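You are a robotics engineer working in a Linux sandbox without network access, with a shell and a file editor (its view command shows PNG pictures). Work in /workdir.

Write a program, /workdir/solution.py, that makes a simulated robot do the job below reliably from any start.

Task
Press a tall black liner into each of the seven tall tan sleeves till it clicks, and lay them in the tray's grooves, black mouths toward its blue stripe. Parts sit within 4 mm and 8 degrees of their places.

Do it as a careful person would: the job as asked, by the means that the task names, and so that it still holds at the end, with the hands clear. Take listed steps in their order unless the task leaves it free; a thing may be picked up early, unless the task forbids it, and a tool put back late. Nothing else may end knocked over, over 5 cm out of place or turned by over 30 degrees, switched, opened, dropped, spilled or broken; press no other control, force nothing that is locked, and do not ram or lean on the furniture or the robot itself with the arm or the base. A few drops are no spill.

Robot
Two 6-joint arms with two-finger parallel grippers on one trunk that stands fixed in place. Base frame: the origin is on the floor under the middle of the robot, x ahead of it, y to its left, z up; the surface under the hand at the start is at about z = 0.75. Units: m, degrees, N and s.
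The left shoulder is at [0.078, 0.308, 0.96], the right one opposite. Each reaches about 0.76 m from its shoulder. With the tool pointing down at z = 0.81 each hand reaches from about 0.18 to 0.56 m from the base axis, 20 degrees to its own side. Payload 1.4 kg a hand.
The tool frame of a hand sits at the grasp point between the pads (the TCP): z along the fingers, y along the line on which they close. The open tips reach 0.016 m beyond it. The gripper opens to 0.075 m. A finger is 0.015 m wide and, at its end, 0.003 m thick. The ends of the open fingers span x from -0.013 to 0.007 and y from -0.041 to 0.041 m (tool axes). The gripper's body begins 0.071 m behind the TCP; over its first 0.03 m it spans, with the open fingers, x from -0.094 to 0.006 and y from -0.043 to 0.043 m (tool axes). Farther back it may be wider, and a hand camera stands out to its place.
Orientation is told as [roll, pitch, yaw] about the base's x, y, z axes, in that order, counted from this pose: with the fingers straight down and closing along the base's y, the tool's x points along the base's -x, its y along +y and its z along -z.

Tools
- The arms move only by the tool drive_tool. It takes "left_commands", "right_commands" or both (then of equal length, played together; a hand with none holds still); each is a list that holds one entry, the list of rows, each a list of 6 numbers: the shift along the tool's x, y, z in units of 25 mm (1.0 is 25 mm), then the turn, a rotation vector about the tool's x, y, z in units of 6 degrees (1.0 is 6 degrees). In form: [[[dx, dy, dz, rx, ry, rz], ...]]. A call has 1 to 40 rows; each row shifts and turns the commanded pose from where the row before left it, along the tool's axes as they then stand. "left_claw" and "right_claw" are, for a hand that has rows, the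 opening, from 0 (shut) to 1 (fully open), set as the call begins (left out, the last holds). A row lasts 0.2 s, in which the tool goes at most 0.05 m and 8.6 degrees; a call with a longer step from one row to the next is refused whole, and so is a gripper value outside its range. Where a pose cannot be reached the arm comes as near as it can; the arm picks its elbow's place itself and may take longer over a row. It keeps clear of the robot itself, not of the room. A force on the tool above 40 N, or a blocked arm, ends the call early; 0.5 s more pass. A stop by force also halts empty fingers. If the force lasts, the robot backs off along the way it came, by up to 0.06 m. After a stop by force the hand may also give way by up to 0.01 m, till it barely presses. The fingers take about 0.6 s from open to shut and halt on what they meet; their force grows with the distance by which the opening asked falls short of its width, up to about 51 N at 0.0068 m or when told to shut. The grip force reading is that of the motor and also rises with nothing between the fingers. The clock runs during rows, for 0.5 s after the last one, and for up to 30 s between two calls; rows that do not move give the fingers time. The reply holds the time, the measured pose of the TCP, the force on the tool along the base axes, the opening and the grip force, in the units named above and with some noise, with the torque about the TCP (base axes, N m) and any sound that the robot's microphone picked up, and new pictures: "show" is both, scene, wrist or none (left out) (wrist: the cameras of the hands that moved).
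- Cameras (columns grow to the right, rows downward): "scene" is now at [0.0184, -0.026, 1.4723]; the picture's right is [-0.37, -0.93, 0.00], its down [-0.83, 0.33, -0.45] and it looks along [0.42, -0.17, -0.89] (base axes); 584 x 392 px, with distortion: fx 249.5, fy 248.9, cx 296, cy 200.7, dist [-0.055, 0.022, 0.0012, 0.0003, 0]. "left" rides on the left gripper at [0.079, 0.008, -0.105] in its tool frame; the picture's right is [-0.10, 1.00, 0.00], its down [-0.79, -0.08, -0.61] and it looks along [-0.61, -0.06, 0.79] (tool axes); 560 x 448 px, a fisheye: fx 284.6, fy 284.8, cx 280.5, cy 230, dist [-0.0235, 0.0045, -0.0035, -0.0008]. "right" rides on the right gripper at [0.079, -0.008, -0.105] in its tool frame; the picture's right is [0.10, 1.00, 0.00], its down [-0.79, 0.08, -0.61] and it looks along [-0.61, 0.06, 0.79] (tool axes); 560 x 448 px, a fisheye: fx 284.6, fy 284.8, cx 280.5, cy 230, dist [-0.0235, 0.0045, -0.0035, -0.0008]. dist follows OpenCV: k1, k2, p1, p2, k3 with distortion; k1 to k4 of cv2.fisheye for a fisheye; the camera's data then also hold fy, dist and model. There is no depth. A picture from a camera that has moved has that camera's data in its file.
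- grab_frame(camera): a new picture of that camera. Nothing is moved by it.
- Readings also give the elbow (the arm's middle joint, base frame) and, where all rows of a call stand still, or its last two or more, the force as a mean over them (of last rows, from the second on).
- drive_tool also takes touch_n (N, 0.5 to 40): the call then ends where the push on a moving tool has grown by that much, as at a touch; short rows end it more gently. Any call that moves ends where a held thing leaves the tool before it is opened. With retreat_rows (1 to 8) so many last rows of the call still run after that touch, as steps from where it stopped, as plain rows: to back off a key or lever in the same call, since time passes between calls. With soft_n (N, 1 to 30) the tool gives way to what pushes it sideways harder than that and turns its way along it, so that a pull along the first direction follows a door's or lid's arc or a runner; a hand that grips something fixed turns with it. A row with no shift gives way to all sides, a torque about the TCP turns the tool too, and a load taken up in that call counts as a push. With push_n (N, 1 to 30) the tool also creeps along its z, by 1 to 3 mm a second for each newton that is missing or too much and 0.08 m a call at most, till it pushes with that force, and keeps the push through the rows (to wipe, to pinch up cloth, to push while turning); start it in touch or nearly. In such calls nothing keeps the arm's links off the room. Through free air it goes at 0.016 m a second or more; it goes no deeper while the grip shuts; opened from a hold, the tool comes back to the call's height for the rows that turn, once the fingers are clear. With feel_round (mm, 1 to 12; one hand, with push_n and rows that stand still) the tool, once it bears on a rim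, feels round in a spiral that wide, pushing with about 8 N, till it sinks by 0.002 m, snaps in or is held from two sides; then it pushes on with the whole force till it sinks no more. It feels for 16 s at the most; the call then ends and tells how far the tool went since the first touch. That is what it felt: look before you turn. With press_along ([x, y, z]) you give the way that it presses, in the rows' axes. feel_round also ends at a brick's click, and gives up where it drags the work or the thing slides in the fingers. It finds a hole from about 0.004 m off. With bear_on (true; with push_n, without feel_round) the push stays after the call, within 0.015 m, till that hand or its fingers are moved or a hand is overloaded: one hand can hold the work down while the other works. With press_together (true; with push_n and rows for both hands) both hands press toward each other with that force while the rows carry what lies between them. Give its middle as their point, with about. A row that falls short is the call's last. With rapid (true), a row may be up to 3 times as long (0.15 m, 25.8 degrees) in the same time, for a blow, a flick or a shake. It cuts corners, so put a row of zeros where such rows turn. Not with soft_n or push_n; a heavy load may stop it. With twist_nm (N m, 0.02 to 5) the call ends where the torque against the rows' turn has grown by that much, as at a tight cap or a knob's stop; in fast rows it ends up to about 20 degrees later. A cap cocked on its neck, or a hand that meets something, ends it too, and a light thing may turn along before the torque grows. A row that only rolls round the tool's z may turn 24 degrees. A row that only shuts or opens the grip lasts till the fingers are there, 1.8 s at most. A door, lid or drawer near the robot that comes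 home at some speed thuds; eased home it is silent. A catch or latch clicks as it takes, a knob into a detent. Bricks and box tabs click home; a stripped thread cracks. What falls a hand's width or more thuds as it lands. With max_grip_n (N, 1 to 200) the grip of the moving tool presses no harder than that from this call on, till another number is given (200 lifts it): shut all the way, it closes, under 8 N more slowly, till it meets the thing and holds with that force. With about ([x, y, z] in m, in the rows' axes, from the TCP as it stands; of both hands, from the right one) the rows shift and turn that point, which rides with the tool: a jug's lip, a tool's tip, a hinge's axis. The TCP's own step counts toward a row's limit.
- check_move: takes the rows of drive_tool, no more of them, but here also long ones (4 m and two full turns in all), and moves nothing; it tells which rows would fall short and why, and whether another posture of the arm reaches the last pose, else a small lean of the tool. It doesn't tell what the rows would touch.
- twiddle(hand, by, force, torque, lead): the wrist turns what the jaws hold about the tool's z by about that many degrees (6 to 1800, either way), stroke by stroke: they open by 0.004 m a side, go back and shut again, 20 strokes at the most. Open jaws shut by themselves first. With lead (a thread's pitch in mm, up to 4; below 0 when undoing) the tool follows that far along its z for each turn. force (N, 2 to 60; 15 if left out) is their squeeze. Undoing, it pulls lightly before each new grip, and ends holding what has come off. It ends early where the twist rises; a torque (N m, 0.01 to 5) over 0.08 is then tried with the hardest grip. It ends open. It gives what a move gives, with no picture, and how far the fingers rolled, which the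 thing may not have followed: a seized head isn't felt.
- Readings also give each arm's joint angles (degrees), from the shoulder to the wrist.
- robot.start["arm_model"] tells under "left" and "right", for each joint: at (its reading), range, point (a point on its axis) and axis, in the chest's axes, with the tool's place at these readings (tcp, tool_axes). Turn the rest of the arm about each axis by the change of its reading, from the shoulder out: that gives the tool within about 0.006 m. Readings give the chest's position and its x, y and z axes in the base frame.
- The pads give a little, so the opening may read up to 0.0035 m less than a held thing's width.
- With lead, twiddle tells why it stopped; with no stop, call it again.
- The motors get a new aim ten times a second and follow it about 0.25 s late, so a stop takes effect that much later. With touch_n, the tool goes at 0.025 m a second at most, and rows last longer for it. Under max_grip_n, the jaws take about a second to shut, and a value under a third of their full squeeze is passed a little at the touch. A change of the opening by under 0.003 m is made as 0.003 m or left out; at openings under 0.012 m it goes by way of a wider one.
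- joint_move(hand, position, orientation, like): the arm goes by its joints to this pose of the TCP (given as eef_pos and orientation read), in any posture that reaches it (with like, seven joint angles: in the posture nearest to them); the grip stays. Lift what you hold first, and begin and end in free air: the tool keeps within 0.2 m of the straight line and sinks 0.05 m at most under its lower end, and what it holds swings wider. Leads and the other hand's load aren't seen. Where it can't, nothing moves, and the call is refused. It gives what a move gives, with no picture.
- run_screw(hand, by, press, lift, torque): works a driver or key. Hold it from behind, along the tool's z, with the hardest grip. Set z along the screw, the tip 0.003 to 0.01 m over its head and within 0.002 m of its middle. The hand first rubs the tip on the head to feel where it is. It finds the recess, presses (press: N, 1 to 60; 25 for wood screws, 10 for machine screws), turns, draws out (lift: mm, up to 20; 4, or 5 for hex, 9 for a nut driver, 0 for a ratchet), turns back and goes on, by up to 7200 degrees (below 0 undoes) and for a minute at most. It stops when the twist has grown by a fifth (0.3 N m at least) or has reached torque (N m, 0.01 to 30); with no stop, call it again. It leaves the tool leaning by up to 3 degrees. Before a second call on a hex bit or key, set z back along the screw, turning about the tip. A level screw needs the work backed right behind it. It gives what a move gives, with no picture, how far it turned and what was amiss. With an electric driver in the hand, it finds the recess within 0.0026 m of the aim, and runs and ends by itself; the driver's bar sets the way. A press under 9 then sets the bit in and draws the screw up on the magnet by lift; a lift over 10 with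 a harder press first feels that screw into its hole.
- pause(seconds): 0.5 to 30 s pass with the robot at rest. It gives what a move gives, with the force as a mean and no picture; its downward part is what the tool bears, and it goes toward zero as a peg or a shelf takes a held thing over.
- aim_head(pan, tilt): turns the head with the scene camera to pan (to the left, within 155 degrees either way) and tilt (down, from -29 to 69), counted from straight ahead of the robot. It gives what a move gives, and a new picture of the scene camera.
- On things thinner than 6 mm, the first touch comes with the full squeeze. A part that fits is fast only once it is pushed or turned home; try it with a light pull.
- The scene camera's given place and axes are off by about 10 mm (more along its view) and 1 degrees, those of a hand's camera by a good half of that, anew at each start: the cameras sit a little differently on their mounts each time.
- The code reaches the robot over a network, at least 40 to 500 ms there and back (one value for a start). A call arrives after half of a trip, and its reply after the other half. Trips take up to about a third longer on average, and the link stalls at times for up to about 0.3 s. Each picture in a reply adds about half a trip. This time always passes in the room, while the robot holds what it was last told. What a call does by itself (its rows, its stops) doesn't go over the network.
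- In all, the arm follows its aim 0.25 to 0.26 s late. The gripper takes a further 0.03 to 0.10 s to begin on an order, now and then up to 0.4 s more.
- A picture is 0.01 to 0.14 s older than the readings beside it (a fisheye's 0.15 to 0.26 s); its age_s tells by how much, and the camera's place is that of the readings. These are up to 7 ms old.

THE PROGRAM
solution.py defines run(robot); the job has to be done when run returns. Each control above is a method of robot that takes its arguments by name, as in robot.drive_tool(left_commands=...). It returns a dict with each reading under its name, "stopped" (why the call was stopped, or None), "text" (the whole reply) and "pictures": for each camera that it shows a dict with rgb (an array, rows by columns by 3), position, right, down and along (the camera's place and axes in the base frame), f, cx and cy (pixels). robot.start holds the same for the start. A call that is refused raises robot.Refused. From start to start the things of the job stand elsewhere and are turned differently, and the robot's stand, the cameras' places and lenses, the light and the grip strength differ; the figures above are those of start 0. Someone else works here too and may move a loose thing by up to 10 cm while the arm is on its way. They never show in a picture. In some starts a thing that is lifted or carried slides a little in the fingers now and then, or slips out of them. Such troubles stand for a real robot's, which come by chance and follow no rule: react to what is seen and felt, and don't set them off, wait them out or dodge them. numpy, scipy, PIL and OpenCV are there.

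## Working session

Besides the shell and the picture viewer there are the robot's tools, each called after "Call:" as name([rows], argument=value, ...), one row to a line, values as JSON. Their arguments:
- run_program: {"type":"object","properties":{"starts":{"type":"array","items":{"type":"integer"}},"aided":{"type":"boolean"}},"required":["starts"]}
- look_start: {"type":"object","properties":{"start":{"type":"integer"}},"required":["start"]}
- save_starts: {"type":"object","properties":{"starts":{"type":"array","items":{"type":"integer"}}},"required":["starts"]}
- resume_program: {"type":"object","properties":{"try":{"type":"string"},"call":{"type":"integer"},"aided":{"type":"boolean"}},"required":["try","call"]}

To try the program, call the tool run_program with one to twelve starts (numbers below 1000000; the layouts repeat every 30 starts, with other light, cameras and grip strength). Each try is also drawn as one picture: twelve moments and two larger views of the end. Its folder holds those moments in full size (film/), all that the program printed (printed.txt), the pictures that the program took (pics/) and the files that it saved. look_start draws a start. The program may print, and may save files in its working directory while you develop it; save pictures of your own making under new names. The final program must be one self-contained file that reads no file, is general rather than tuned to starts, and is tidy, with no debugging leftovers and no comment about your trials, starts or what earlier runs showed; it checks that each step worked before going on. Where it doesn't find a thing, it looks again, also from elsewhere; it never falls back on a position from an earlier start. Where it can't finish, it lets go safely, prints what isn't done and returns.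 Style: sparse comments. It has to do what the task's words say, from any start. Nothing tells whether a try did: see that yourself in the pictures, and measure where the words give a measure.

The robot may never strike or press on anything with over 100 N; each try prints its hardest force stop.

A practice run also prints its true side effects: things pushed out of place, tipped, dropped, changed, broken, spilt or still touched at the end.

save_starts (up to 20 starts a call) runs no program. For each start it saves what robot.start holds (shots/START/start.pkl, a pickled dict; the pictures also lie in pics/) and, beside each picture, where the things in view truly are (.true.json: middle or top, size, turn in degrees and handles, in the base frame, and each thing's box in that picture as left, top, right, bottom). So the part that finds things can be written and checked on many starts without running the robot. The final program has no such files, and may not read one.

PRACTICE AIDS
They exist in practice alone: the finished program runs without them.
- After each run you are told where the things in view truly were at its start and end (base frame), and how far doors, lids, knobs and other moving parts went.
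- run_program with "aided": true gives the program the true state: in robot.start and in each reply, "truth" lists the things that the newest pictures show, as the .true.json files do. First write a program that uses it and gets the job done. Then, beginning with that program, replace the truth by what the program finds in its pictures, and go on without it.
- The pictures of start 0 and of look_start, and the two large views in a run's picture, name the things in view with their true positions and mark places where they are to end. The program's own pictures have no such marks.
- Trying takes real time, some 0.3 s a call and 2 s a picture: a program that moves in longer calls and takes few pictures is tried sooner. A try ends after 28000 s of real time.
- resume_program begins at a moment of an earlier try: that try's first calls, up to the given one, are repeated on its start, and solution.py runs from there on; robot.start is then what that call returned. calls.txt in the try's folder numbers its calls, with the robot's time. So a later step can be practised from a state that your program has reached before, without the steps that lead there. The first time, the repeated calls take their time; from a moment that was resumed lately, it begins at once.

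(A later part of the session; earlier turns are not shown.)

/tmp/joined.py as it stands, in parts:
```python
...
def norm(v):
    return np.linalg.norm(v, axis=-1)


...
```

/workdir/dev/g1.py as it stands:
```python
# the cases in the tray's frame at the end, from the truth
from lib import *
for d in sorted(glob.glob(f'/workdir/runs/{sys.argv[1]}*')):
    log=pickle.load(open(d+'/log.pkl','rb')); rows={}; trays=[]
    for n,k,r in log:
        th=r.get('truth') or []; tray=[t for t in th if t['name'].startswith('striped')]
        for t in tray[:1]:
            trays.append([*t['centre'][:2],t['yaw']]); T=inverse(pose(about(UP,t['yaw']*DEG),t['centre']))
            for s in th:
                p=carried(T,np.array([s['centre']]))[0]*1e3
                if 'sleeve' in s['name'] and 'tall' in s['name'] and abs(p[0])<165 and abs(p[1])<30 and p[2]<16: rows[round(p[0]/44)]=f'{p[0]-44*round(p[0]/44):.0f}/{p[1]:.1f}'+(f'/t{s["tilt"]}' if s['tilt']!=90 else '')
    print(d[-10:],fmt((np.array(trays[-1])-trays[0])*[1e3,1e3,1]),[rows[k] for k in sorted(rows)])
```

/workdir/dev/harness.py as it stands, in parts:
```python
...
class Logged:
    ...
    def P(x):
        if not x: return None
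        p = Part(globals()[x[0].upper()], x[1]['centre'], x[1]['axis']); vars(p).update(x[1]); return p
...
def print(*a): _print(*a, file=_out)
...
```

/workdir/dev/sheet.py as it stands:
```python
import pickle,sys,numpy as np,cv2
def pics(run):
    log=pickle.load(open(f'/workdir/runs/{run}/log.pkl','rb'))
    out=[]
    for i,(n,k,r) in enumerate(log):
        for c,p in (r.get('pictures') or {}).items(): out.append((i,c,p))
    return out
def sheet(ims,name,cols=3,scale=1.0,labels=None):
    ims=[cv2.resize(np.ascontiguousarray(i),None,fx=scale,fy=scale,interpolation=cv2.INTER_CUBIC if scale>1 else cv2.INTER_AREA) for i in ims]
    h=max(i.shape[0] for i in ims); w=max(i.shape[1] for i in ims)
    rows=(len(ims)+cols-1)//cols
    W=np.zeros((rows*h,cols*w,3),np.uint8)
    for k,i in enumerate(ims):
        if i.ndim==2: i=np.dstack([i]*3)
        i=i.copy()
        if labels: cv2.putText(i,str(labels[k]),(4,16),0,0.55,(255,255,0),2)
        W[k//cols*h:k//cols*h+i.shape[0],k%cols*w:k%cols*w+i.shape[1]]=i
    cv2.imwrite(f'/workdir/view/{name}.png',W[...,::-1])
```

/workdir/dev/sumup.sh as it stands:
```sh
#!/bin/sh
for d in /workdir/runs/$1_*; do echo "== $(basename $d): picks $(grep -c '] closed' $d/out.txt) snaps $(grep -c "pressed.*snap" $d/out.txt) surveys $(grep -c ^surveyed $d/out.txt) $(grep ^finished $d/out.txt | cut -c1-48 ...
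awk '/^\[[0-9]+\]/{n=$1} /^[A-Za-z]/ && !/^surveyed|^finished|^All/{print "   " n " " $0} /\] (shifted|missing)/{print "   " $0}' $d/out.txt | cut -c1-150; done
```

Call:
run_program(starts=[6,7,9,10,11,12,13,14,15,16,17,18], aided=true)

```text
start 6: the program ran to its end; ended at 1700 s after 658 calls; force stops 0; side effects: none; picture: runs/027_start6/film.png
truly, at the start (base frame, m): striped grooved tray middle [0.347, 0.013, 0.756], turned -86.0 degrees; tall tan sleeve middle [0.609, 0.286, 0.783], turned -94.0 degrees; tall tan sleeve middle [0.608, 0.231, 0.783], turned -94.0 degrees; tall tan sleeve middle [0.601, 0.178, 0.783], turned -94.0 degrees; tall tan sleeve middle [0.6, 0.124, 0.783], turned -94.0 degrees; tall tan sleeve middle [0.522, 0.13, 0.783], turned -94.0 degrees; tall tan sleeve middle [0.536, 0.273, 0.766], turned -85.0 degrees; tall tan sleeve middle [0.532, 0.208, 0.766], turned -100.0 degrees; tall black liner middle [0.353, -0.202, 0.761], turned 74.0 degrees; tall black liner middle [0.534, -0.341, 0.761], turned -161.0 degrees; tall black liner middle [0.451, -0.11, 0.761], turned 81.0 degrees; tall black liner middle [0.65, -0.007, 0.761], turned -166.0 degrees; tall black liner middle [0.445, 0.001, 0.761], turned -92.0 degrees; tall black liner middle [0.426, -0.192, 0.761], turned -174.0 degrees; tall black liner middle [0.651, -0.141, 0.761], turned 76.0 degrees; liner rack middle [0.54, -0.175, 0.758], turned -90.0 degrees
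truly, at the end (base frame, m): striped grooved tray middle [0.347, 0.007, 0.756], turned -86.0 degrees; tall tan sleeve middle [0.339, 0.139, 0.766], turned 94.0 degrees; tall tan sleeve middle [0.353, -0.081, 0.766], turned 94.0 degrees; tall tan sleeve middle [0.351, -0.036, 0.766], turned -86.0 degrees; tall tan sleeve middle [0.349, 0.008, 0.766], turned -86.0 degrees; tall tan sleeve middle [0.357, -0.124, 0.766], turned 94.0 degrees; tall tan sleeve middle [0.343, 0.095, 0.766], turned -86.0 degrees; tall tan sleeve middle [0.344, 0.051, 0.766], turned 94.0 degrees; tall black liner middle [0.335, 0.139, 0.766], turned -86.0 degrees; tall black liner middle [0.34, 0.051, 0.766], turned 94.0 degrees; tall black liner middle [0.348, -0.081, 0.766], turned 94.0 degrees; tall black liner middle [0.339, 0.095, 0.766], turned -86.0 degrees; tall black liner middle [0.352, -0.124, 0.766], turned 94.0 degrees; tall black liner middle [0.344, 0.007, 0.766], turned 94.0 degrees; tall black liner middle [0.347, -0.037, 0.766], turned 94.0 degrees; green hose plug middle [0.335, -0.424, 0.756], turned -178.0 degrees

start 7: the program ran to its end; ended at 1639 s after 744 calls; force stops 0; side effects: none; picture: runs/027_start7/film.png
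truly, at the start (base frame, m): striped grooved tray middle [0.203, -0.029, 0.756], turned -83.0 degrees; tall tan sleeve middle [0.435, 0.263, 0.783], turned -88.0 degrees; tall tan sleeve middle [0.44, 0.209, 0.783], turned -88.0 degrees; tall tan sleeve middle [0.437, 0.155, 0.783], turned -88.0 degrees; tall tan sleeve middle [0.441, 0.101, 0.783], turned -88.0 degrees; tall tan sleeve middle [0.363, 0.1, 0.783], turned -88.0 degrees; tall tan sleeve middle [0.364, 0.244, 0.766], turned -79.0 degrees; tall tan sleeve middle [0.366, 0.179, 0.766], turned -94.0 degrees; tall black liner middle [0.297, -0.256, 0.761], turned -92.0 degrees; tall black liner middle [0.421, -0.019, 0.761], turned -101.0 degrees; tall black liner middle [0.312, -0.013, 0.761], turned -167.0 degrees; tall black liner middle [0.457, -0.099, 0.761], turned 96.0 degrees; tall black liner middle [0.488, -0.042, 0.761], turned -38.0 degrees; tall black liner middle [0.518, -0.124, 0.761], turned -156.0 degrees; tall black liner middle [0.434, -0.363, 0.761], turned -25.0 degrees; grey sleeve tray middle [0.391, 0.181, 0.758], turned -88.0 degrees
truly, at the end (base frame, m): striped grooved tray middle [0.202, -0.027, 0.756], turned -83.0 degrees; tall tan sleeve middle [0.215, -0.115, 0.766], turned -83.0 degrees; tall tan sleeve middle [0.209, -0.071, 0.766], turned -83.0 degrees; tall tan sleeve middle [0.197, 0.017, 0.766], turned -83.0 degrees; tall tan sleeve middle [0.219, -0.158, 0.766], turned 97.0 degrees; tall tan sleeve middle [0.204, -0.027, 0.766], turned 97.0 degrees; tall tan sleeve middle [0.187, 0.105, 0.766], turned -83.0 degrees; tall tan sleeve middle [0.191, 0.06, 0.766], turned -83.0 degrees; tall black liner middle [0.215, -0.158, 0.766], turned -83.0 degrees; black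 hose plug middle [0.288, -0.424, 0.756], turned -178.0 degrees; green hose plug middle [0.185, -0.424, 0.756], turned -178.0 degrees; yellow hose plug middle [0.378, -0.459, 0.756], turned -178.0 degrees; blue hose plug middle [0.332, -0.579, 0.756], turned -178.0 degrees; liner rack middle [0.39, -0.175, 0.758], turned -90.0 degrees; grey sleeve tray middle [0.391, 0.181, 0.758], turned -88.0 degrees; silver punch plate middle [0.37, 0.722, 0.772], turned -90.0 degrees

start 9: the program ran to its end; ended at 1643 s after 740 calls; force stops 0; side effects: none; picture: runs/027_start9/film.png
truly, at the start (base frame, m): striped grooved tray middle [0.335, -0.14, 0.756], turned -90.0 degrees; tall tan sleeve middle [0.549, 0.144, 0.783], turned -90.0 degrees; tall tan sleeve middle [0.552, 0.09, 0.783], turned -90.0 degrees; tall tan sleeve middle [0.549, 0.036, 0.783], turned -90.0 degrees; tall tan sleeve middle [0.552, -0.018, 0.783], turned -90.0 degrees; tall tan sleeve middle [0.474, -0.017, 0.783], turned -90.0 degrees; tall tan sleeve middle [0.478, 0.126, 0.766], turned -81.0 degrees; tall tan sleeve middle [0.478, 0.062, 0.766], turned -96.0 degrees; tall black liner middle [0.582, -0.261, 0.761], turned -104.0 degrees; tall black liner middle [0.246, -0.17, 0.761], turned -36.0 degrees; tall black liner middle [0.517, -0.483, 0.761], turned -21.0 degrees; tall black liner middle [0.445, -0.191, 0.761], turned 0.0 degrees; tall black liner middle [0.603, -0.104, 0.761], turned 114.0 degrees; tall black liner middle [0.538, -0.125, 0.761], turned -92.0 degrees; tall black liner middle [0.385, -0.352, 0.761], turned 0.0 degrees; silver punch plate middle [0.47, 0.572, 0.772], turned -90.0 degrees
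truly, at the end (base frame, m): striped grooved tray middle [0.334, -0.139, 0.756], turned -90.0 degrees; tall tan sleeve middle [0.334, -0.051, 0.766], turned 90.0 degrees; tall tan sleeve middle [0.335, -0.138, 0.766], turned 90.0 degrees; tall tan sleeve middle [0.335, -0.226, 0.766], turned 90.0 degrees; tall tan sleeve middle [0.334, -0.183, 0.766], turned 89.0 degrees; tall tan sleeve middle [0.336, -0.27, 0.766], turned 90.0 degrees; tall tan sleeve middle [0.334, -0.006, 0.766], turned -90.0 degrees; tall tan sleeve middle [0.333, -0.094, 0.766], turned -90.0 degrees; tall black liner middle [0.33, -0.006, 0.766], turned -90.0 degrees; tall black liner middle [0.33, -0.138, 0.766], turned 90.0 degrees; tall black liner middle [0.331, -0.27, 0.766], turned 90.0 degrees; tall black liner middle [0.329, -0.094, 0.766], turned 90.0 degrees; tall black liner middle [0.329, -0.051, 0.766], turned 90.0 degrees; tall black liner middle [0.33, -0.226, 0.766], turned 90.0 degrees; tall black liner middle [0.329, -0.183, 0.766], turned 89.0 degrees; green hose plug middle [0.285, -0.574, 0.756], turned -178.0 degrees

start 10: the program ran to its end; ended at 1521 s after 638 calls; force stops 0; side effects: none; picture: runs/027_start10/film.png
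truly, at the start (base frame, m): striped grooved tray middle [0.341, 0.05, 0.756], turned -85.0 degrees; tall tan sleeve middle [0.566, 0.245, 0.783], turned -83.0 degrees; tall tan sleeve middle [0.576, 0.191, 0.783], turned -83.0 degrees; tall tan sleeve middle [0.578, 0.137, 0.783], turned -83.0 degrees; tall tan sleeve middle [0.588, 0.084, 0.783], turned -83.0 degrees; tall tan sleeve middle [0.51, 0.076, 0.783], turned -83.0 degrees; tall tan sleeve middle [0.497, 0.219, 0.766], turned -74.0 degrees; tall tan sleeve middle [0.505, 0.155, 0.766], turned -89.0 degrees; tall black liner middle [0.656, -0.095, 0.761], turned -79.0 degrees; tall black liner middle [0.441, -0.228, 0.761], turned 132.0 degrees; tall black liner middle [0.554, -0.381, 0.761], turned -13.0 degrees; tall black liner middle [0.625, -0.016, 0.761], turned 36.0 degrees; tall black liner middle [0.639, -0.181, 0.761], turned 63.0 degrees; tall black liner middle [0.649, -0.295, 0.761], turned -101.0 degrees; tall black liner middle [0.417, -0.334, 0.761], turned -132.0 degrees; green hose plug middle [0.335, -0.474, 0.756], turned -178.0 degrees
truly, at the end (base frame, m): striped grooved tray middle [0.344, 0.049, 0.756], turned -85.0 degrees; tall tan sleeve middle [0.351, -0.039, 0.766], turned 95.0 degrees; tall tan sleeve middle [0.348, 0.005, 0.766], turned -85.0 degrees; tall tan sleeve middle [0.337, 0.137, 0.766], turned 95.0 degrees; tall tan sleeve middle [0.34, 0.092, 0.766], turned 95.0 degrees; tall tan sleeve middle [0.354, -0.082, 0.766], turned 95.0 degrees; tall tan sleeve middle [0.345, 0.049, 0.766], turned -85.0 degrees; tall tan sleeve middle [0.334, 0.181, 0.766], turned -86.0 degrees; tall black liner middle [0.34, 0.048, 0.766], turned -85.0 degrees; tall black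 liner middle [0.343, 0.005, 0.766], turned 95.0 degrees; tall black liner middle [0.35, -0.083, 0.766], turned -86.0 degrees; tall black liner middle [0.347, -0.04, 0.766], turned -86.0 degrees; tall black liner middle [0.329, 0.18, 0.766], turned -86.0 degrees; tall black liner middle [0.336, 0.092, 0.766], turned -85.0 degrees; tall black liner middle [0.333, 0.137, 0.766], turned -85.0 degrees; green hose plug middle [0.335, -0.474, 0.756], turned -178.0 degrees

start 11: the program ran to its end; ended at 1434 s after 628 calls; force stops 0; side effects: none; picture: runs/027_start11/film.png
truly, at the start (base frame, m): striped grooved tray middle [0.256, 0.001, 0.756], turned 79.0 degrees; tall tan sleeve middle [0.508, 0.243, 0.783], turned -88.0 degrees; tall tan sleeve middle [0.512, 0.189, 0.783], turned -88.0 degrees; tall tan sleeve middle [0.51, 0.135, 0.783], turned -88.0 degrees; tall tan sleeve middle [0.515, 0.081, 0.783], turned -88.0 degrees; tall tan sleeve middle [0.437, 0.08, 0.783], turned -88.0 degrees; tall tan sleeve middle [0.437, 0.223, 0.766], turned -79.0 degrees; tall tan sleeve middle [0.439, 0.159, 0.766], turned -94.0 degrees; tall black liner middle [0.524, -0.01, 0.761], turned -157.0 degrees; tall black liner middle [0.299, -0.324, 0.761], turned -180.0 degrees; tall black liner middle [0.421, 0.015, 0.761], turned 159.0 degrees; tall black liner middle [0.446, -0.369, 0.761], turned -157.0 degrees; tall black liner middle [0.537, -0.173, 0.761], turned -120.0 degrees; tall black liner middle [0.372, -0.048, 0.761], turned 110.0 degrees; tall black liner middle [0.236, -0.255, 0.761], turned -146.0 degrees; grey sleeve tray middle [0.464, 0.16, 0.758], turned -88.0 degrees
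truly, at the end (base frame, m): striped grooved tray middle [0.255, 0.006, 0.756], turned 79.0 degrees; tall tan sleeve middle [0.279, 0.135, 0.766], turned 79.0 degrees; tall tan sleeve middle [0.238, -0.08, 0.766], turned 79.0 degrees; tall tan sleeve middle [0.272, 0.092, 0.766], turned 79.0 degrees; tall tan sleeve middle [0.246, -0.038, 0.766], turned -101.0 degrees; tall tan sleeve middle [0.23, -0.123, 0.766], turned -101.0 degrees; tall tan sleeve middle [0.263, 0.05, 0.766], turned 79.0 degrees; tall tan sleeve middle [0.254, 0.007, 0.766], turned 79.0 degrees; tall black liner middle [0.267, 0.049, 0.766], turned -101.0 degrees; tall black liner middle [0.277, 0.091, 0.766], turned -101.0 degrees; tall black liner middle [0.258, 0.006, 0.766], turned -101.0 degrees; tall black liner middle [0.283, 0.135, 0.766], turned 79.0 degrees; tall black liner middle [0.251, -0.038, 0.766], turned -101.0 degrees; tall black liner middle [0.235, -0.124, 0.766], turned -101.0 degrees; tall black liner middle [0.242, -0.081, 0.766], turned -101.0 degrees; green hose plug middle [0.235, -0.474, 0.756], turned -178.0 degrees

start 12: the program ran to its end; ended at 1954 s after 704 calls; force stops 0; side effects: none; picture: runs/027_start12/film.png
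truly, at the start (base frame, m): striped grooved tray middle [0.34, -0.086, 0.756], turned -92.0 degrees; tall tan sleeve middle [0.586, 0.168, 0.783], turned -95.0 degrees; tall tan sleeve middle [0.584, 0.114, 0.783], turned -95.0 degrees; tall tan sleeve middle [0.576, 0.06, 0.783], turned -95.0 degrees; tall tan sleeve middle [0.574, 0.006, 0.783], turned -95.0 degrees; tall tan sleeve middle [0.497, 0.014, 0.783], turned -95.0 degrees; tall tan sleeve middle [0.513, 0.156, 0.766], turned -86.0 degrees; tall tan sleeve middle [0.507, 0.092, 0.766], turned -101.0 degrees; tall black liner middle [0.583, -0.221, 0.761], turned -158.0 degrees; tall black liner middle [0.458, -0.143, 0.761], turned 16.0 degrees; tall black liner middle [0.601, -0.373, 0.761], turned -43.0 degrees; tall black liner middle [0.312, -0.349, 0.761], turned 174.0 degrees; tall black liner middle [0.332, -0.294, 0.761], turned 149.0 degrees; tall black liner middle [0.535, -0.128, 0.76], turned 45.0 degrees; tall black liner middle [0.241, -0.073, 0.761], turned 64.0 degrees; liner rack middle [0.49, -0.275, 0.758], turned -90.0 degrees
truly, at the end (base frame, m): striped grooved tray middle [0.341, -0.088, 0.756], turned -92.0 degrees; tall tan sleeve middle [0.345, -0.044, 0.766], turned 88.0 degrees; tall tan sleeve middle [0.344, 0.0, 0.766], turned 88.0 degrees; tall tan sleeve middle [0.339, -0.131, 0.766], turned 88.0 degrees; tall tan sleeve middle [0.341, -0.088, 0.766], turned -92.0 degrees; tall tan sleeve middle [0.346, 0.044, 0.766], turned -91.0 degrees; tall tan sleeve middle [0.336, -0.219, 0.766], turned -92.0 degrees; tall tan sleeve middle [0.339, -0.176, 0.766], turned 88.0 degrees; tall black liner middle [0.332, -0.219, 0.766], turned -92.0 degrees; tall black liner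 middle [0.34, -0.044, 0.766], turned -92.0 degrees; tall black liner middle [0.342, 0.044, 0.766], turned -92.0 degrees; tall black liner middle [0.334, -0.131, 0.766], turned 88.0 degrees; tall black liner middle [0.336, -0.088, 0.766], turned 88.0 degrees; tall black liner middle [0.34, 0.0, 0.766], turned -92.0 degrees; tall black liner middle [0.334, -0.176, 0.766], turned 88.0 degrees; green hose plug middle [0.285, -0.524, 0.756], turned -178.0 degrees

start 13: the program ran to its end; ended at 1899 s after 744 calls; force stops 0; side effects: none; picture: runs/027_start13/film.png
truly, at the start (base frame, m): striped grooved tray middle [0.362, -0.037, 0.756], turned 92.0 degrees; tall tan sleeve middle [0.582, 0.18, 0.783], turned -93.0 degrees; tall tan sleeve middle [0.582, 0.126, 0.783], turned -93.0 degrees; tall tan sleeve middle [0.575, 0.073, 0.783], turned -93.0 degrees; tall tan sleeve middle [0.575, 0.019, 0.783], turned -93.0 degrees; tall tan sleeve middle [0.498, 0.024, 0.783], turned -93.0 degrees; tall tan sleeve middle [0.51, 0.167, 0.766], turned -84.0 degrees; tall tan sleeve middle [0.506, 0.103, 0.766], turned -99.0 degrees; tall black liner middle [0.639, -0.378, 0.761], turned 174.0 degrees; tall black liner middle [0.431, -0.39, 0.761], turned 0.0 degrees; tall black liner middle [0.461, -0.467, 0.761], turned -162.0 degrees; tall black liner middle [0.661, -0.086, 0.761], turned -20.0 degrees; tall black liner middle [0.478, -0.195, 0.76], turned -13.0 degrees; tall black liner middle [0.667, -0.242, 0.761], turned -80.0 degrees; tall black liner middle [0.391, -0.292, 0.761], turned 14.0 degrees; liner rack middle [0.54, -0.275, 0.758], turned -90.0 degrees
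truly, at the end (base frame, m): striped grooved tray middle [0.362, -0.038, 0.756], turned 92.0 degrees; tall tan sleeve middle [0.358, 0.049, 0.766], turned -88.0 degrees; tall tan sleeve middle [0.359, 0.006, 0.766], turned 92.0 degrees; tall tan sleeve middle [0.361, -0.038, 0.766], turned -88.0 degrees; tall tan sleeve middle [0.363, -0.082, 0.766], turned -88.0 degrees; tall tan sleeve middle [0.363, -0.17, 0.766], turned -88.0 degrees; tall tan sleeve middle [0.362, -0.126, 0.766], turned 92.0 degrees; tall tan sleeve middle [0.357, 0.094, 0.766], turned 92.0 degrees; tall black liner middle [0.365, -0.038, 0.766], turned 92.0 degrees; tall black liner middle [0.368, -0.082, 0.766], turned 92.0 degrees; tall black liner middle [0.367, -0.126, 0.766], turned -88.0 degrees; tall black liner middle [0.364, 0.006, 0.766], turned 92.0 degrees; tall black liner middle [0.363, 0.049, 0.766], turned -88.0 degrees; tall black liner middle [0.362, 0.094, 0.766], turned -88.0 degrees; green hose plug middle [0.335, -0.524, 0.756], turned -178.0 degrees; black hose plug middle [0.438, -0.524, 0.756], turned -178.0 degrees

start 14: the program ran to its end; ended at 1357 s after 562 calls; force stops 0; side effects: none; picture: runs/027_start14/film.png
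truly, at the start (base frame, m): striped grooved tray middle [0.303, 0.027, 0.756], turned 106.0 degrees; tall tan sleeve middle [0.562, 0.217, 0.783], turned -85.0 degrees; tall tan sleeve middle [0.569, 0.164, 0.783], turned -85.0 degrees; tall tan sleeve middle [0.57, 0.11, 0.783], turned -85.0 degrees; tall tan sleeve middle [0.577, 0.056, 0.783], turned -85.0 degrees; tall tan sleeve middle [0.499, 0.051, 0.783], turned -85.0 degrees; tall tan sleeve middle [0.492, 0.194, 0.766], turned -76.0 degrees; tall tan sleeve middle [0.497, 0.13, 0.766], turned -91.0 degrees; tall black liner middle [0.361, -0.312, 0.761], turned -87.0 degrees; tall black liner middle [0.544, -0.066, 0.761], turned 76.0 degrees; tall black liner middle [0.567, -0.185, 0.777], turned -166.0 degrees; tall black liner middle [0.456, -0.433, 0.761], turned 146.0 degrees; tall black liner middle [0.604, -0.254, 0.761], turned 4.0 degrees; tall black liner middle [0.609, -0.09, 0.761], turned -93.0 degrees; tall black liner middle [0.293, -0.276, 0.761], turned -56.0 degrees; grey sleeve tray middle [0.523, 0.133, 0.758], turned -85.0 degrees
truly, at the end (base frame, m): striped grooved tray middle [0.301, 0.028, 0.756], turned 106.0 degrees; tall tan sleeve middle [0.277, 0.113, 0.766], turned 106.0 degrees; tall tan sleeve middle [0.287, 0.07, 0.766], turned 106.0 degrees; tall tan sleeve middle [0.299, 0.028, 0.766], turned 106.0 degrees; tall tan sleeve middle [0.312, -0.014, 0.766], turned -74.0 degrees; tall tan sleeve middle [0.264, 0.155, 0.766], turned -74.0 degrees; tall tan sleeve middle [0.325, -0.056, 0.766], turned 106.0 degrees; tall tan sleeve middle [0.338, -0.098, 0.766], turned -74.0 degrees; tall black liner middle [0.304, 0.029, 0.766], turned -74.0 degrees; tall black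 liner middle [0.291, 0.072, 0.766], turned -74.0 degrees; tall black liner middle [0.342, -0.097, 0.766], turned 106.0 degrees; tall black liner middle [0.316, -0.013, 0.766], turned 106.0 degrees; tall black liner middle [0.33, -0.055, 0.766], turned 106.0 degrees; green hose plug middle [0.285, -0.474, 0.756], turned -178.0 degrees; black hose plug middle [0.388, -0.474, 0.756], turned -178.0 degrees; yellow hose plug middle [0.478, -0.509, 0.756], turned -178.0 degrees

start 15: the program ran to its end; ended at 1595 s after 737 calls; force stops 0; side effects: none; picture: runs/027_start15/film.png
truly, at the start (base frame, m): striped grooved tray middle [0.288, -0.086, 0.756], turned -101.0 degrees; tall tan sleeve middle [0.58, 0.231, 0.783], turned -97.0 degrees; tall tan sleeve middle [0.577, 0.177, 0.783], turned -97.0 degrees; tall tan sleeve middle [0.567, 0.124, 0.783], turned -97.0 degrees; tall tan sleeve middle [0.563, 0.07, 0.783], turned -97.0 degrees; tall tan sleeve middle [0.486, 0.08, 0.783], turned -97.0 degrees; tall tan sleeve middle [0.507, 0.222, 0.766], turned -88.0 degrees; tall tan sleeve middle [0.499, 0.158, 0.766], turned -103.0 degrees; tall black liner middle [0.604, -0.009, 0.761], turned 20.0 degrees; tall black liner middle [0.543, -0.032, 0.761], turned 87.0 degrees; tall black liner middle [0.5, -0.1, 0.761], turned 173.0 degrees; tall black liner middle [0.415, -0.124, 0.761], turned -137.0 degrees; tall black liner middle [0.408, -0.048, 0.761], turned 154.0 degrees; tall black liner middle [0.544, -0.394, 0.761], turned 116.0 degrees; tall black liner middle [0.613, -0.225, 0.761], turned -77.0 degrees; liner rack middle [0.49, -0.225, 0.758], turned -90.0 degrees
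truly, at the end (base frame, m): striped grooved tray middle [0.285, -0.092, 0.756], turned -101.0 degrees; tall tan sleeve middle [0.309, 0.037, 0.766], turned 79.0 degrees; tall tan sleeve middle [0.286, -0.092, 0.766], turned -101.0 degrees; tall tan sleeve middle [0.294, -0.05, 0.766], turned 79.0 degrees; tall tan sleeve middle [0.261, -0.223, 0.766], turned 79.0 degrees; tall tan sleeve middle [0.27, -0.179, 0.766], turned 79.0 degrees; tall tan sleeve middle [0.278, -0.136, 0.766], turned -102.0 degrees; tall tan sleeve middle [0.301, -0.006, 0.766], turned 79.0 degrees; tall black liner middle [0.305, 0.038, 0.766], turned -101.0 degrees; tall black liner middle [0.265, -0.178, 0.766], turned -101.0 degrees; tall black liner middle [0.297, -0.005, 0.766], turned -101.0 degrees; tall black liner middle [0.273, -0.135, 0.766], turned -101.0 degrees; tall black liner middle [0.289, -0.049, 0.766], turned 79.0 degrees; tall black liner middle [0.256, -0.222, 0.766], turned 79.0 degrees; tall black liner middle [0.281, -0.091, 0.766], turned -101.0 degrees; green hose plug middle [0.285, -0.474, 0.756], turned -178.0 degrees

start 16: the program ran to its end; ended at 2329 s after 822 calls; force stops 0; side effects: none; picture: runs/027_start16/film.png
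truly, at the start (base frame, m): striped grooved tray middle [0.335, -0.14, 0.756], turned -90.0 degrees; tall tan sleeve middle [0.535, 0.13, 0.783], turned -85.0 degrees; tall tan sleeve middle [0.542, 0.076, 0.783], turned -85.0 degrees; tall tan sleeve middle [0.543, 0.022, 0.783], turned -85.0 degrees; tall tan sleeve middle [0.55, -0.032, 0.783], turned -85.0 degrees; tall tan sleeve middle [0.472, -0.037, 0.783], turned -85.0 degrees; tall tan sleeve middle [0.465, 0.106, 0.766], turned -76.0 degrees; tall tan sleeve middle [0.47, 0.042, 0.766], turned -91.0 degrees; tall black liner middle [0.524, -0.5, 0.761], turned 3.0 degrees; tall black liner middle [0.243, -0.192, 0.761], turned 151.0 degrees; tall black liner middle [0.469, -0.199, 0.761], turned -2.0 degrees; tall black liner middle [0.614, -0.258, 0.761], turned 123.0 degrees; tall black liner middle [0.397, -0.386, 0.761], turned 21.0 degrees; tall black liner middle [0.423, -0.244, 0.761], turned -87.0 degrees; tall black liner middle [0.561, -0.287, 0.761], turned 90.0 degrees; silver punch plate middle [0.47, 0.572, 0.772], turned -90.0 degrees
truly, at the end (base frame, m): striped grooved tray middle [0.335, -0.142, 0.756], turned -90.0 degrees; tall tan sleeve middle [0.336, -0.009, 0.766], turned -90.0 degrees; tall tan sleeve middle [0.335, -0.054, 0.766], turned 90.0 degrees; tall tan sleeve middle [0.335, -0.274, 0.766], turned 90.0 degrees; tall tan sleeve middle [0.334, -0.185, 0.766], turned 90.0 degrees; tall tan sleeve middle [0.334, -0.098, 0.766], turned 90.0 degrees; tall tan sleeve middle [0.335, -0.229, 0.766], turned -90.0 degrees; tall tan sleeve middle [0.334, -0.142, 0.766], turned -90.0 degrees; tall black liner middle [0.33, -0.098, 0.766], turned -90.0 degrees; tall black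 liner middle [0.33, -0.054, 0.766], turned 90.0 degrees; tall black liner middle [0.331, -0.274, 0.766], turned 90.0 degrees; tall black liner middle [0.33, -0.142, 0.766], turned 90.0 degrees; tall black liner middle [0.33, -0.185, 0.766], turned 90.0 degrees; tall black liner middle [0.331, -0.009, 0.766], turned -90.0 degrees; tall black liner middle [0.331, -0.229, 0.766], turned 90.0 degrees; green hose plug middle [0.285, -0.574, 0.756], turned -178.0 degrees

start 17: the program ran to its end; ended at 1574 s after 671 calls; force stops 0; side effects: none; picture: runs/027_start17/film.png
truly, at the start (base frame, m): striped grooved tray middle [0.291, 0.025, 0.756], turned 88.0 degrees; tall tan sleeve middle [0.506, 0.295, 0.783], turned -89.0 degrees; tall tan sleeve middle [0.51, 0.241, 0.783], turned -89.0 degrees; tall tan sleeve middle [0.506, 0.187, 0.783], turned -89.0 degrees; tall tan sleeve middle [0.51, 0.133, 0.783], turned -89.0 degrees; tall tan sleeve middle [0.432, 0.133, 0.783], turned -89.0 degrees; tall tan sleeve middle [0.435, 0.276, 0.766], turned -80.0 degrees; tall tan sleeve middle [0.435, 0.212, 0.766], turned -95.0 degrees; tall black liner middle [0.481, 0.009, 0.761], turned -109.0 degrees; tall black liner middle [0.376, -0.027, 0.761], turned -92.0 degrees; tall black liner middle [0.396, 0.063, 0.76], turned -29.0 degrees; tall black liner middle [0.554, -0.259, 0.761], turned 172.0 degrees; tall black liner middle [0.329, -0.307, 0.761], turned -13.0 degrees; tall black liner middle [0.554, -0.038, 0.761], turned -146.0 degrees; tall black liner middle [0.209, -0.058, 0.76], turned -84.0 degrees; liner rack middle [0.44, -0.175, 0.758], turned -90.0 degrees
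truly, at the end (base frame, m): striped grooved tray middle [0.29, 0.021, 0.756], turned 88.0 degrees; tall tan sleeve middle [0.293, 0.109, 0.766], turned 88.0 degrees; tall tan sleeve middle [0.285, -0.111, 0.766], turned -92.0 degrees; tall tan sleeve middle [0.287, -0.066, 0.766], turned -92.0 degrees; tall tan sleeve middle [0.295, 0.153, 0.766], turned -92.0 degrees; tall tan sleeve middle [0.287, -0.024, 0.766], turned 88.0 degrees; tall tan sleeve middle [0.289, 0.021, 0.766], turned -92.0 degrees; tall black liner middle [0.297, 0.109, 0.766], turned -92.0 degrees; tall black liner middle [0.289, -0.112, 0.766], turned 88.0 degrees; tall black liner middle [0.293, 0.02, 0.766], turned -92.0 degrees; tall black liner middle [0.299, 0.153, 0.766], turned -92.0 degrees; tall black liner middle [0.292, -0.024, 0.766], turned 88.0 degrees; tall black liner middle [0.291, -0.067, 0.766], turned 88.0 degrees; green hose plug middle [0.235, -0.424, 0.756], turned -178.0 degrees; black hose plug middle [0.338, -0.424, 0.756], turned -178.0 degrees; yellow hose plug middle [0.428, -0.459, 0.756], turned -178.0 degrees

start 18: the program ran to its end; ended at 1614 s after 705 calls; force stops 0; side effects: none; picture: runs/027_start18/film.png
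truly, at the start (base frame, m): striped grooved tray middle [0.261, 0.013, 0.756], turned -92.0 degrees; tall tan sleeve middle [0.529, 0.255, 0.783], turned -92.0 degrees; tall tan sleeve middle [0.53, 0.201, 0.783], turned -92.0 degrees; tall tan sleeve middle [0.524, 0.147, 0.783], turned -92.0 degrees; tall tan sleeve middle [0.526, 0.093, 0.783], turned -92.0 degrees; tall tan sleeve middle [0.448, 0.096, 0.783], turned -92.0 degrees; tall tan sleeve middle [0.457, 0.24, 0.766], turned -83.0 degrees; tall tan sleeve middle [0.454, 0.175, 0.766], turned -98.0 degrees; tall black liner middle [0.358, 0.006, 0.761], turned -89.0 degrees; tall black liner middle [0.543, -0.065, 0.761], turned -155.0 degrees; tall black liner middle [0.261, -0.25, 0.761], turned -6.0 degrees; tall black liner middle [0.614, -0.253, 0.761], turned 21.0 degrees; tall black liner middle [0.575, -0.009, 0.761], turned -13.0 degrees; tall black liner middle [0.578, -0.188, 0.761], turned 148.0 degrees; tall black liner middle [0.491, 0.006, 0.761], turned 95.0 degrees; liner rack middle [0.44, -0.175, 0.758], turned -90.0 degrees
truly, at the end (base frame, m): striped grooved tray middle [0.26, 0.013, 0.756], turned -92.0 degrees; tall tan sleeve middle [0.262, 0.057, 0.766], turned -94.0 degrees; tall tan sleeve middle [0.256, -0.119, 0.766], turned -92.0 degrees; tall tan sleeve middle [0.258, -0.074, 0.766], turned -92.0 degrees; tall tan sleeve middle [0.26, 0.013, 0.766], turned 88.0 degrees; tall tan sleeve middle [0.265, 0.145, 0.766], turned 88.0 degrees; tall tan sleeve middle [0.259, -0.03, 0.766], turned -92.0 degrees; tall tan sleeve middle [0.263, 0.101, 0.766], turned -92.0 degrees; tall black liner middle [0.257, 0.057, 0.766], turned 88.0 degrees; tall black liner middle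 [0.253, -0.074, 0.766], turned 88.0 degrees; tall black liner middle [0.256, 0.014, 0.766], turned 88.0 degrees; tall black liner middle [0.261, 0.146, 0.766], turned 88.0 degrees; tall black liner middle [0.259, 0.101, 0.766], turned 88.0 degrees; tall black liner middle [0.255, -0.03, 0.766], turned -92.0 degrees; tall black liner middle [0.252, -0.118, 0.766], turned 88.0 degrees; green hose plug middle [0.235, -0.424, 0.756], turned -178.0 degrees
```

```bash
cd /workdir/dev; sh sumup.sh 027; python g1.py 027
```

```text
== 027_start10: picks 26 snaps 6 surveys 3 finished 7 calls 638 clock 1520.8 cpu 55.9818130
   [161] the case slid in the fingers
   [213] the right arm was stopped: stopped in row 3 (right hand): the arm was blocked (hand on something outside); the commanded pose is now the meas
== 027_start11: picks 27 snaps 7 surveys 1 finished 7 calls 628 clock 1434.4 cpu 60.9444508
== 027_start12: picks 26 snaps 7 surveys 12 finished 7 calls 704 clock 1953.7 cpu 91.2388946
   [112] the liner is not where it was; looking again
   [122] the liner is not where it was; looking again
   [132] the liner is not where it was; looking again
   [213] the liner is not where it was; looking again
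   [294] something on the table has been moved; looking again
   [332] the liner did not stay where it was put; looking again
   [407] the liner is not where it was; looking again
   [417] the liner is not where it was; looking again
   [440] the liner did not stay where it was put; looking again
   [526] the liner is not where it was; looking again
   [634] the liner did not stay where it was put; looking again
== 027_start13: picks 32 snaps 7 surveys 4 finished 7 calls 744 clock 1898.5 cpu 68.2231164
   [96] the case slid in the fingers
   [233] the liner did not go in; looking again
   [639] no liner can be reached; looking again
   [648] no liner can be reached; looking again
== 027_start14: picks 23 snaps 7 surveys 1 finished 7 calls 562 clock 1356.5 cpu 53.9348766
   [317] the sleeve slid in the fingers
== 027_start15: picks 34 snaps 7 surveys 1 finished 7 calls 737 clock 1594.9 cpu 70.0338804
   [363] the liner slid in the fingers
   [365] the liner slid in the fingers
== 027_start16: picks 32 snaps 7 surveys 7 finished 7 calls 822 clock 2329.1 cpu 108.177410
   [264] no case can be reached; looking again
   [507] no case can be reached; looking again
   [786] no case can be reached; looking again
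== 027_start17: picks 28 snaps 7 surveys 3 finished 7 calls 671 clock 1574.3 cpu 68.3207742
   [238] the liner did not go in; looking again
   [447] the case slid in the fingers
   [588] the liner did not stay where it was put; looking again
== 027_start18: picks 31 snaps 7 surveys 1 finished 7 calls 705 clock 1613.5 cpu 68.9402433
== 027_start6: picks 26 snaps 7 surveys 3 finished 7 calls 658 clock 1699.5 cpu 58.9759404
   [302] the liner did not go in; looking again
   [353] the left arm was stopped: stopped in row 1 (left hand): the arm was blocked (hand on something outside); the commanded pose is now the measur
== 027_start7: picks 33 snaps 7 surveys 2 finished 7 calls 744 clock 1639.4 cpu 79.0403701
   [638] the liner could not be set down flat; looking again
   [735] the case did not stay where it was put; looking again
== 027_start9: picks 34 snaps 7 surveys 2 finished 7 calls 740 clock 1643.2 cpu 69.4266749
   [706] the case did not stay where it was put; looking again
27_start10 [ 3. -1.  0.] ['-0/1.5', '-0/0.7', '1/-0.2', '0/1.0', '0/0.1', '0/-0.7', '-1/-1.5']
27_start11 [-1.  5.  0.] ['1/-0.1', '0/0.3', '-1/0.4', '1/1.2', '1/0.5', '-0/-0.3', '-1/1.1']
27_start12 [ 1. -2.  0.] ['-0/0.4', '-0/-0.1', '-0/2.5', '0/0.0', '-1/-0.5', '0/1.1', '-1/-0.4']
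27_start13 [ 0. -1.  0.] ['0/3.6', '0/3.1', '-0/0.5', '0/1.0', '0/1.5', '-1/1.0', '0/0.4']
27_start14 [-2.  1.  0.] ['1/-0.8', '1/0.1', '1/1.0', '1/1.9', '0/1.9', '0/-0.4', '0/0.6']
27_start15 [-3. -6.  0.] ['1/-1.1', '1/-0.7', '1/0.8', '-0/1.0', '1/1.5', '0/1.9', '1/1.4']
27_start16 [ 0. -2.  0.] ['-1/1.0', '0/0.0', '0/-1.0', '0/-1.0', '-1/-1.0', '-1/0.0', '0/0.0']
27_start17 [-1. -4.  0.] ['-0/0.4', '1/-0.0', '-1/1.4', '-0/1.0', '0/0.5', '0/0.1', '0/-0.4']
27_start18 [-1.  0.  0.] ['-0/0.4', '-0/-0.1', '-0/0.5', '0/0.0', '-1/0.5', '-1/1.0', '0/0.6']
027_start6 [ 0. -6.  0.] ['-0/1.2', '-0/2.1', '-0/0.1', '-1/2.1', '-1/1.0', '0/-0.2', '-1/0.8']
027_start7 [-1.  2.  0.] ['-1/1.2', '0/-0.3', '-0/0.4', '0/2.0', '1/1.6', '1/2.2', '0/0.9']
027_start9 [-1.  1.  0.] ['-1/0.0', '-0/0.0', '-1/-1.0', '-1/1.0', '-0/0.0', '-1/1.0', '-1/2.0']
```

```bash
cd /workdir/dev; grep -n -B6 -A14 "arm was stopped" ../runs/027_start10/out.txt | cut -c1-260; echo; grep -n -B8 -A3 "arm was stopped" ../runs/027_start6/out.txt | cut -c1-260; python - <<'E'
import pickle
for s,ns in((10,range(208,222)),(6,range(349,356))):
    log=pickle.load(open(f'/workdir/runs/027_start{s}/log.pkl','rb'))
    for n in ns:
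        name,k,r=log[n]; side='left' if 'left_commands' in k else 'right'
        print(s,n,side,len(k[side+'_commands'][0]),r[side+'_eef_pos'],r[side+'_ft_force'],r[side+'_opening'],r.get('heard'),(r['stopped'] or '')[:30])
E
```

```text
164-[208] look right {1: 142, 2: 24} [-0.06, 0.06, 0.03, 0.01, 0.04, 0.04] 
165-[208] confirmed case [0.62, 0.88] [0.15, -0.35, 0.44] 0.6666667
166---- step at call 208 clock 541.8 cpu 24
167-[209] look right {0: 38, 1: 58, 2: 26} [0.09, -0.02, -0.03, -0.05, -0.06, -0.08] 
168-[209] confirmed case [0.78, 0.89] [0.11, 0.04, 0.74] 0.6666667
169-[213] down [-3.12, -0.88, -2.0]
170:the right arm was stopped: stopped in row 3 (right hand): the arm was blocked (hand on something outside); the commanded pose is now the measured one; looking again
171-[223] look right {0: 216, 1: 119, 2: 17} [0.09, 0.0, -0.03, -0.15, 0.1, -0.07] 
172-[224] look right {0: 216, 1: 142, 2: 28} [-0.12, -0.09, -0.04, 0.11, -0.09, 0.03] 
173-[225] look right {0: 97, 1: 142, 2: 28} [-0.15, -0.04, -0.02, 0.07, -0.29, -0.1] 
174-[227] look left {0: 159, 1: 137, 2: 28} [-0.04, -0.01, -0.04, -0.17, -0.13, -0.07] 
175-[228] look left {0: 182, 1: 137, 2: 28} [-0.14, 0.0, 0.0, -0.06, -0.16, -0.03] 
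176-[229] look left {0: 170, 1: 142, 2: 28} [0.19, 0.04, 0.04, 0.08, 0.22, 0.09] 
177-surveyed 3 [('s', 593, 76), ('s', 583, 183), ('s', 585, 129), ('s', 505, 212), ('l', 417, -339), ('l', 442, -234), ('l', 648, -303), ('l', 658, -104), ('c', 353, -86), ('c', 351, -42), ('c', 531, -48)]
178---- step at call 229 clock 592.9 cpu 27
179-[229] fetch 3.09 right case [530.62, -48.46, 787.21] [0.17, 0.05, 0.98] grip [-0.87, -0.0, -0.5] [11.36, 0.0, 16.3] 0.02 [27.2, 38.53, 18.72, -18.93, 5.2, 2.81]
180-[231] look right {2: 25} [-0.19, -0.01, -0.06, -0.11, -0.19, -0.08] 
181-[231] confirmed case [0.78, 0.57] [0.34, -0.51, 0.3] 0.6666667
182-[236] down [-0.7, 0.29, -0.7]
183-[237] closed 0.02
184-[238] look right {1: 42, 2: 31} [-0.03, 0.04, -0.05, -0.08, -0.03, -0.03] 

285-[337] entry [-3.98, 0.92, 4.29] [-3.46, 0.75, -4.49] [6.12, 2.02, -8.91] [1.42, 0.58, -13.83] [-0.38, 0.82, -18.92]
286-[340] look left {1: 90, 2: 25} [-0.01, 0.09, 0.02, -0.03, -0.03, 0.02] 
287-[340] confirmed case [0.58, 0.93] [-0.12, 0.08, -0.13] 0.6666667
288---- step at call 340 clock 932.0 cpu 37
289-[341] look left {0: 64, 1: 128, 2: 27} [-0.24, -0.02, -0.01, 0.03, -0.09, -0.01] 
290-[341] confirmed case [0.58, 0.93] [-0.37, -0.1, 0.55] 0.6666667
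291-[346] down [-1.53, 0.01, -2.17]
292-[353] pressed 28 [-2.9, 1.3, 27.0] {'snap'}
293:the left arm was stopped: stopped in row 1 (left hand): the arm was blocked (hand on something outside); the commanded pose is now the measured one; looking again
294-[358] look right {0: 159, 1: 142, 2: 27} [-0.02, -0.02, -0.01, -0.09, -0.03, 0.16] 
295-[359] look right {0: 185, 1: 71, 2: 29} [-0.2, -0.01, -0.03, -0.08, -0.12, -0.01] 
296-[360] look right {1: 142, 2: 14} [0.09, -0.0, -0.0, 0.04, 0.14, -0.09] 
10 208 right 4 [0.5205, -0.0387, 0.883] [0.6, -0.6, -1.9] 0.043 None 
10 209 right 34 [0.5303, -0.0374, 0.8566] [2.8, 2.4, 0.4] 0.0341 None 
10 210 right 2 [0.5316, -0.0366, 0.8605] [-2.2, -0.5, -0.6] 0.0141 None 
10 211 right 2 [0.5319, -0.0389, 0.8513] [11.2, 6.4, 0.0] 0.0141 None 
10 212 right 2 [0.5327, -0.0388, 0.8462] [2.3, 0.4, 1.0] 0.0141 None 
10 213 right 2 [0.535, -0.0379, 0.8412] [7.3, 4.1, 2.4] 0.0141 None 
10 214 right 3 [0.5336, -0.0367, 0.8397] [1.7, 1.0, 6.1] 0.0141 None 
10 215 right 3 [0.5322, -0.0395, 0.8382] [0.8, -0.3, 10.9] 0.0141 None 
10 216 right 3 [0.5325, -0.0396, 0.8373] [3.8, 2.7, 15.1] 0.0141 None 
10 217 right 3 [0.5324, -0.0399, 0.8356] [-3.7, -1.0, 18.1] 0.0141 None 
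10 218 right 3 [0.5321, -0.0398, 0.8345] [-1.6, 0.3, 23.5] 0.0141 None 
10 219 right 3 [0.5305, -0.0392, 0.832] [-5.8, -2.7, 25.3] 0.0141 None 
10 220 right 3 [0.5325, -0.038, 0.8387] [-1.9, -0.7, 4.2] 0.0141 snap stopped in row 3 (right hand):
10 221 right 3 [0.5313, -0.039, 0.8591] [-3.5, -0.8, -0.6] 0.0141 None 
6 349 left 3 [0.5275, 0.0027, 0.8365] [1.5, -1.5, 13.7] 0.0139 None 
6 350 left 3 [0.5261, 0.0015, 0.8348] [-5.5, 4.6, 17.7] 0.0139 None 
6 351 left 3 [0.5265, 0.0015, 0.8334] [-1.2, 1.6, 21.1] 0.0139 None 
6 352 left 3 [0.5245, 0.0019, 0.8306] [-4.2, 3.7, 24.0] 0.0139 None 
6 353 left 3 [0.5228, 0.0034, 0.8233] [-2.9, 1.3, 27.0] 0.0139 snap 
6 354 left 10 [0.5301, 0.0045, 0.8392] [-1.1, 1.3, 2.9] 0.0139 None stopped in row 1 (left hand): 
6 355 left 3 [0.525, 0.0051, 0.8524] [-4.4, 4.4, -0.9] 0.0139 None 
```

```bash
cd /workdir/dev; cat > q1.py <<'E'
# the presses: force and travel
from lib import *
for d in sorted(glob.glob(f'/workdir/runs/{sys.argv[1]}*')):
    log=pickle.load(open(d+'/log.pkl','rb')); out=[]
    for n,(name,k,r) in enumerate(log):
        if r.get('heard') and 'snap' in r['heard']:
            side='left' if 'left_commands' in k else 'right'; P=lambda m:np.array(log[m][2][side+'_eef_pos'])*1e3
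            m=n
            while len(log[m][1].get(side+'_commands',[[]])[0])==3: m-=1
            out.append(f"{4*(n-m)}:{log[n-1][2][side+'_ft_force'][2]:.0f}/{(P(n)-P(n-1))[2]:.1f}/{norm((P(n)-P(m))[:2]):.0f}"+'B'*bool(r['stopped'] or log[n+1][2]['stopped']))
        elif r.get('heard'): out.append(f'[{n} {r["heard"]}]')
    print(d[-10:],*out)
E
python q1.py 02[67]
```

```text
026_start0 12:10/-2.0/1 28:24/-4.8/5 16:13/-1.5/2 24:20/-2.2/3 12:10/-1.6/1 20:18/-1.5/2 16:14/-1.5/2
026_start1 20:18/-1.2/1 28:24/-2.5/4 28:24/-2.1/3 16:14/-1.5/1 24:22/-1.4/2 20:17/-1.2/1 24:22/-2.5/3
026_start2 20:18/-2.0/2 20:16/-1.8/2 16:13/-2.1/2 28:23/-3.4/3 24:22/-3.2/4 24:20/-3.3/4 20:18/-1.6/3
026_start3 28:25/-6.1/5 20:17/-1.1/2 28:25/-2.7/4 16:14/-1.4/2 20:16/-1.4/1 16:14/-1.5/2 20:18/-1.6/2
026_start4 20:17/-1.4/2 28:24/-3.3/4 24:21/-2.7/3 16:14/-1.5/2 28:24/-1.7/4 16:13/-1.8/2 24:20/-2.7/3
026_start5 24:21/-2.9/4 16:15/-2.1/2 20:17/-1.1/2 28:24/-4.0/5 24:21/-3.2/4 28:24/-3.8/4 12:9/-1.8/2
026_start7
026_start8 24:20/-2.4/4 24:21/-2.4/4 24:21/-2.0/2 12:11/-1.4/1 24:21/-1.7/2 28:24/-2.9/4 16:14/-1.5/1
27_start10 24:19/-2.2/2 20:16/-1.9/1 28:25/6.7/3B 28:26/-5.0/5 28:25/-4.0/3 16:14/-1.8/4 28:26/-4.3/6
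27_start11 16:12/-2.2/3 20:16/-1.6/3 28:25/-3.2/4 12:10/-1.8/2 24:21/-2.7/3 16:15/-1.8/1 24:21/-2.4/2
27_start12 28:24/-2.2/3 12:11/-1.9/1 12:10/-2.0/1 12:9/-1.5/0 28:23/-2.3/3 20:17/-1.5/1 28:23/-1.9/3
27_start13 20:18/-1.3/2 24:23/-3.2/6 16:14/-1.9/2 16:15/-1.9/5 16:15/-2.2/3 20:18/-2.2/5 20:18/-1.2/4
27_start14 16:14/-1.9/2 28:23/-4.1/4 28:25/-2.1/4 24:20/-3.0/4 12:10/-1.8/2 12:10/-2.2/2 24:21/-2.6/3
27_start15 24:22/-3.1/3 24:20/-3.1/4 20:17/-1.8/3 20:18/-1.9/2 20:19/-2.1/2 16:15/-2.0/2 16:14/-1.9/2
27_start16 28:23/-3.7/4 24:22/-3.1/4 28:24/-3.2/4 16:14/-1.9/1 20:18/-1.4/2 20:18/-1.8/2 16:13/-1.7/2
27_start17 28:24/-2.8/3 20:18/-1.4/1 20:16/-2.4/3 28:24/-2.7/4 12:10/-1.5/1 20:16/-1.4/2 28:24/-3.7/4
27_start18 16:14/-1.4/1 28:23/-3.4/4 20:18/-1.7/2 32:26/-5.7/5 20:16/-1.6/1 12:9/-1.6/0 24:22/-2.9/3
027_start6 28:24/-6.9/6 24:20/-3.6/4 16:13/-2.7/3 28:24/-7.3/6B 28:25/-7.4/6 28:24/-5.9/6 12:9/-1.6/3
027_start7 28:24/-2.0/4 16:14/-1.2/1 20:15/-1.9/2 16:12/-1.8/2 20:16/-1.6/2 12:11/-1.7/1 12:9/-1.5/2
027_start9 20:18/-1.8/2 12:11/-1.5/2 16:14/-1.6/1 20:18/-1.4/2 16:13/-1.9/2 28:24/-4.0/4 16:13/-1.3/2
```

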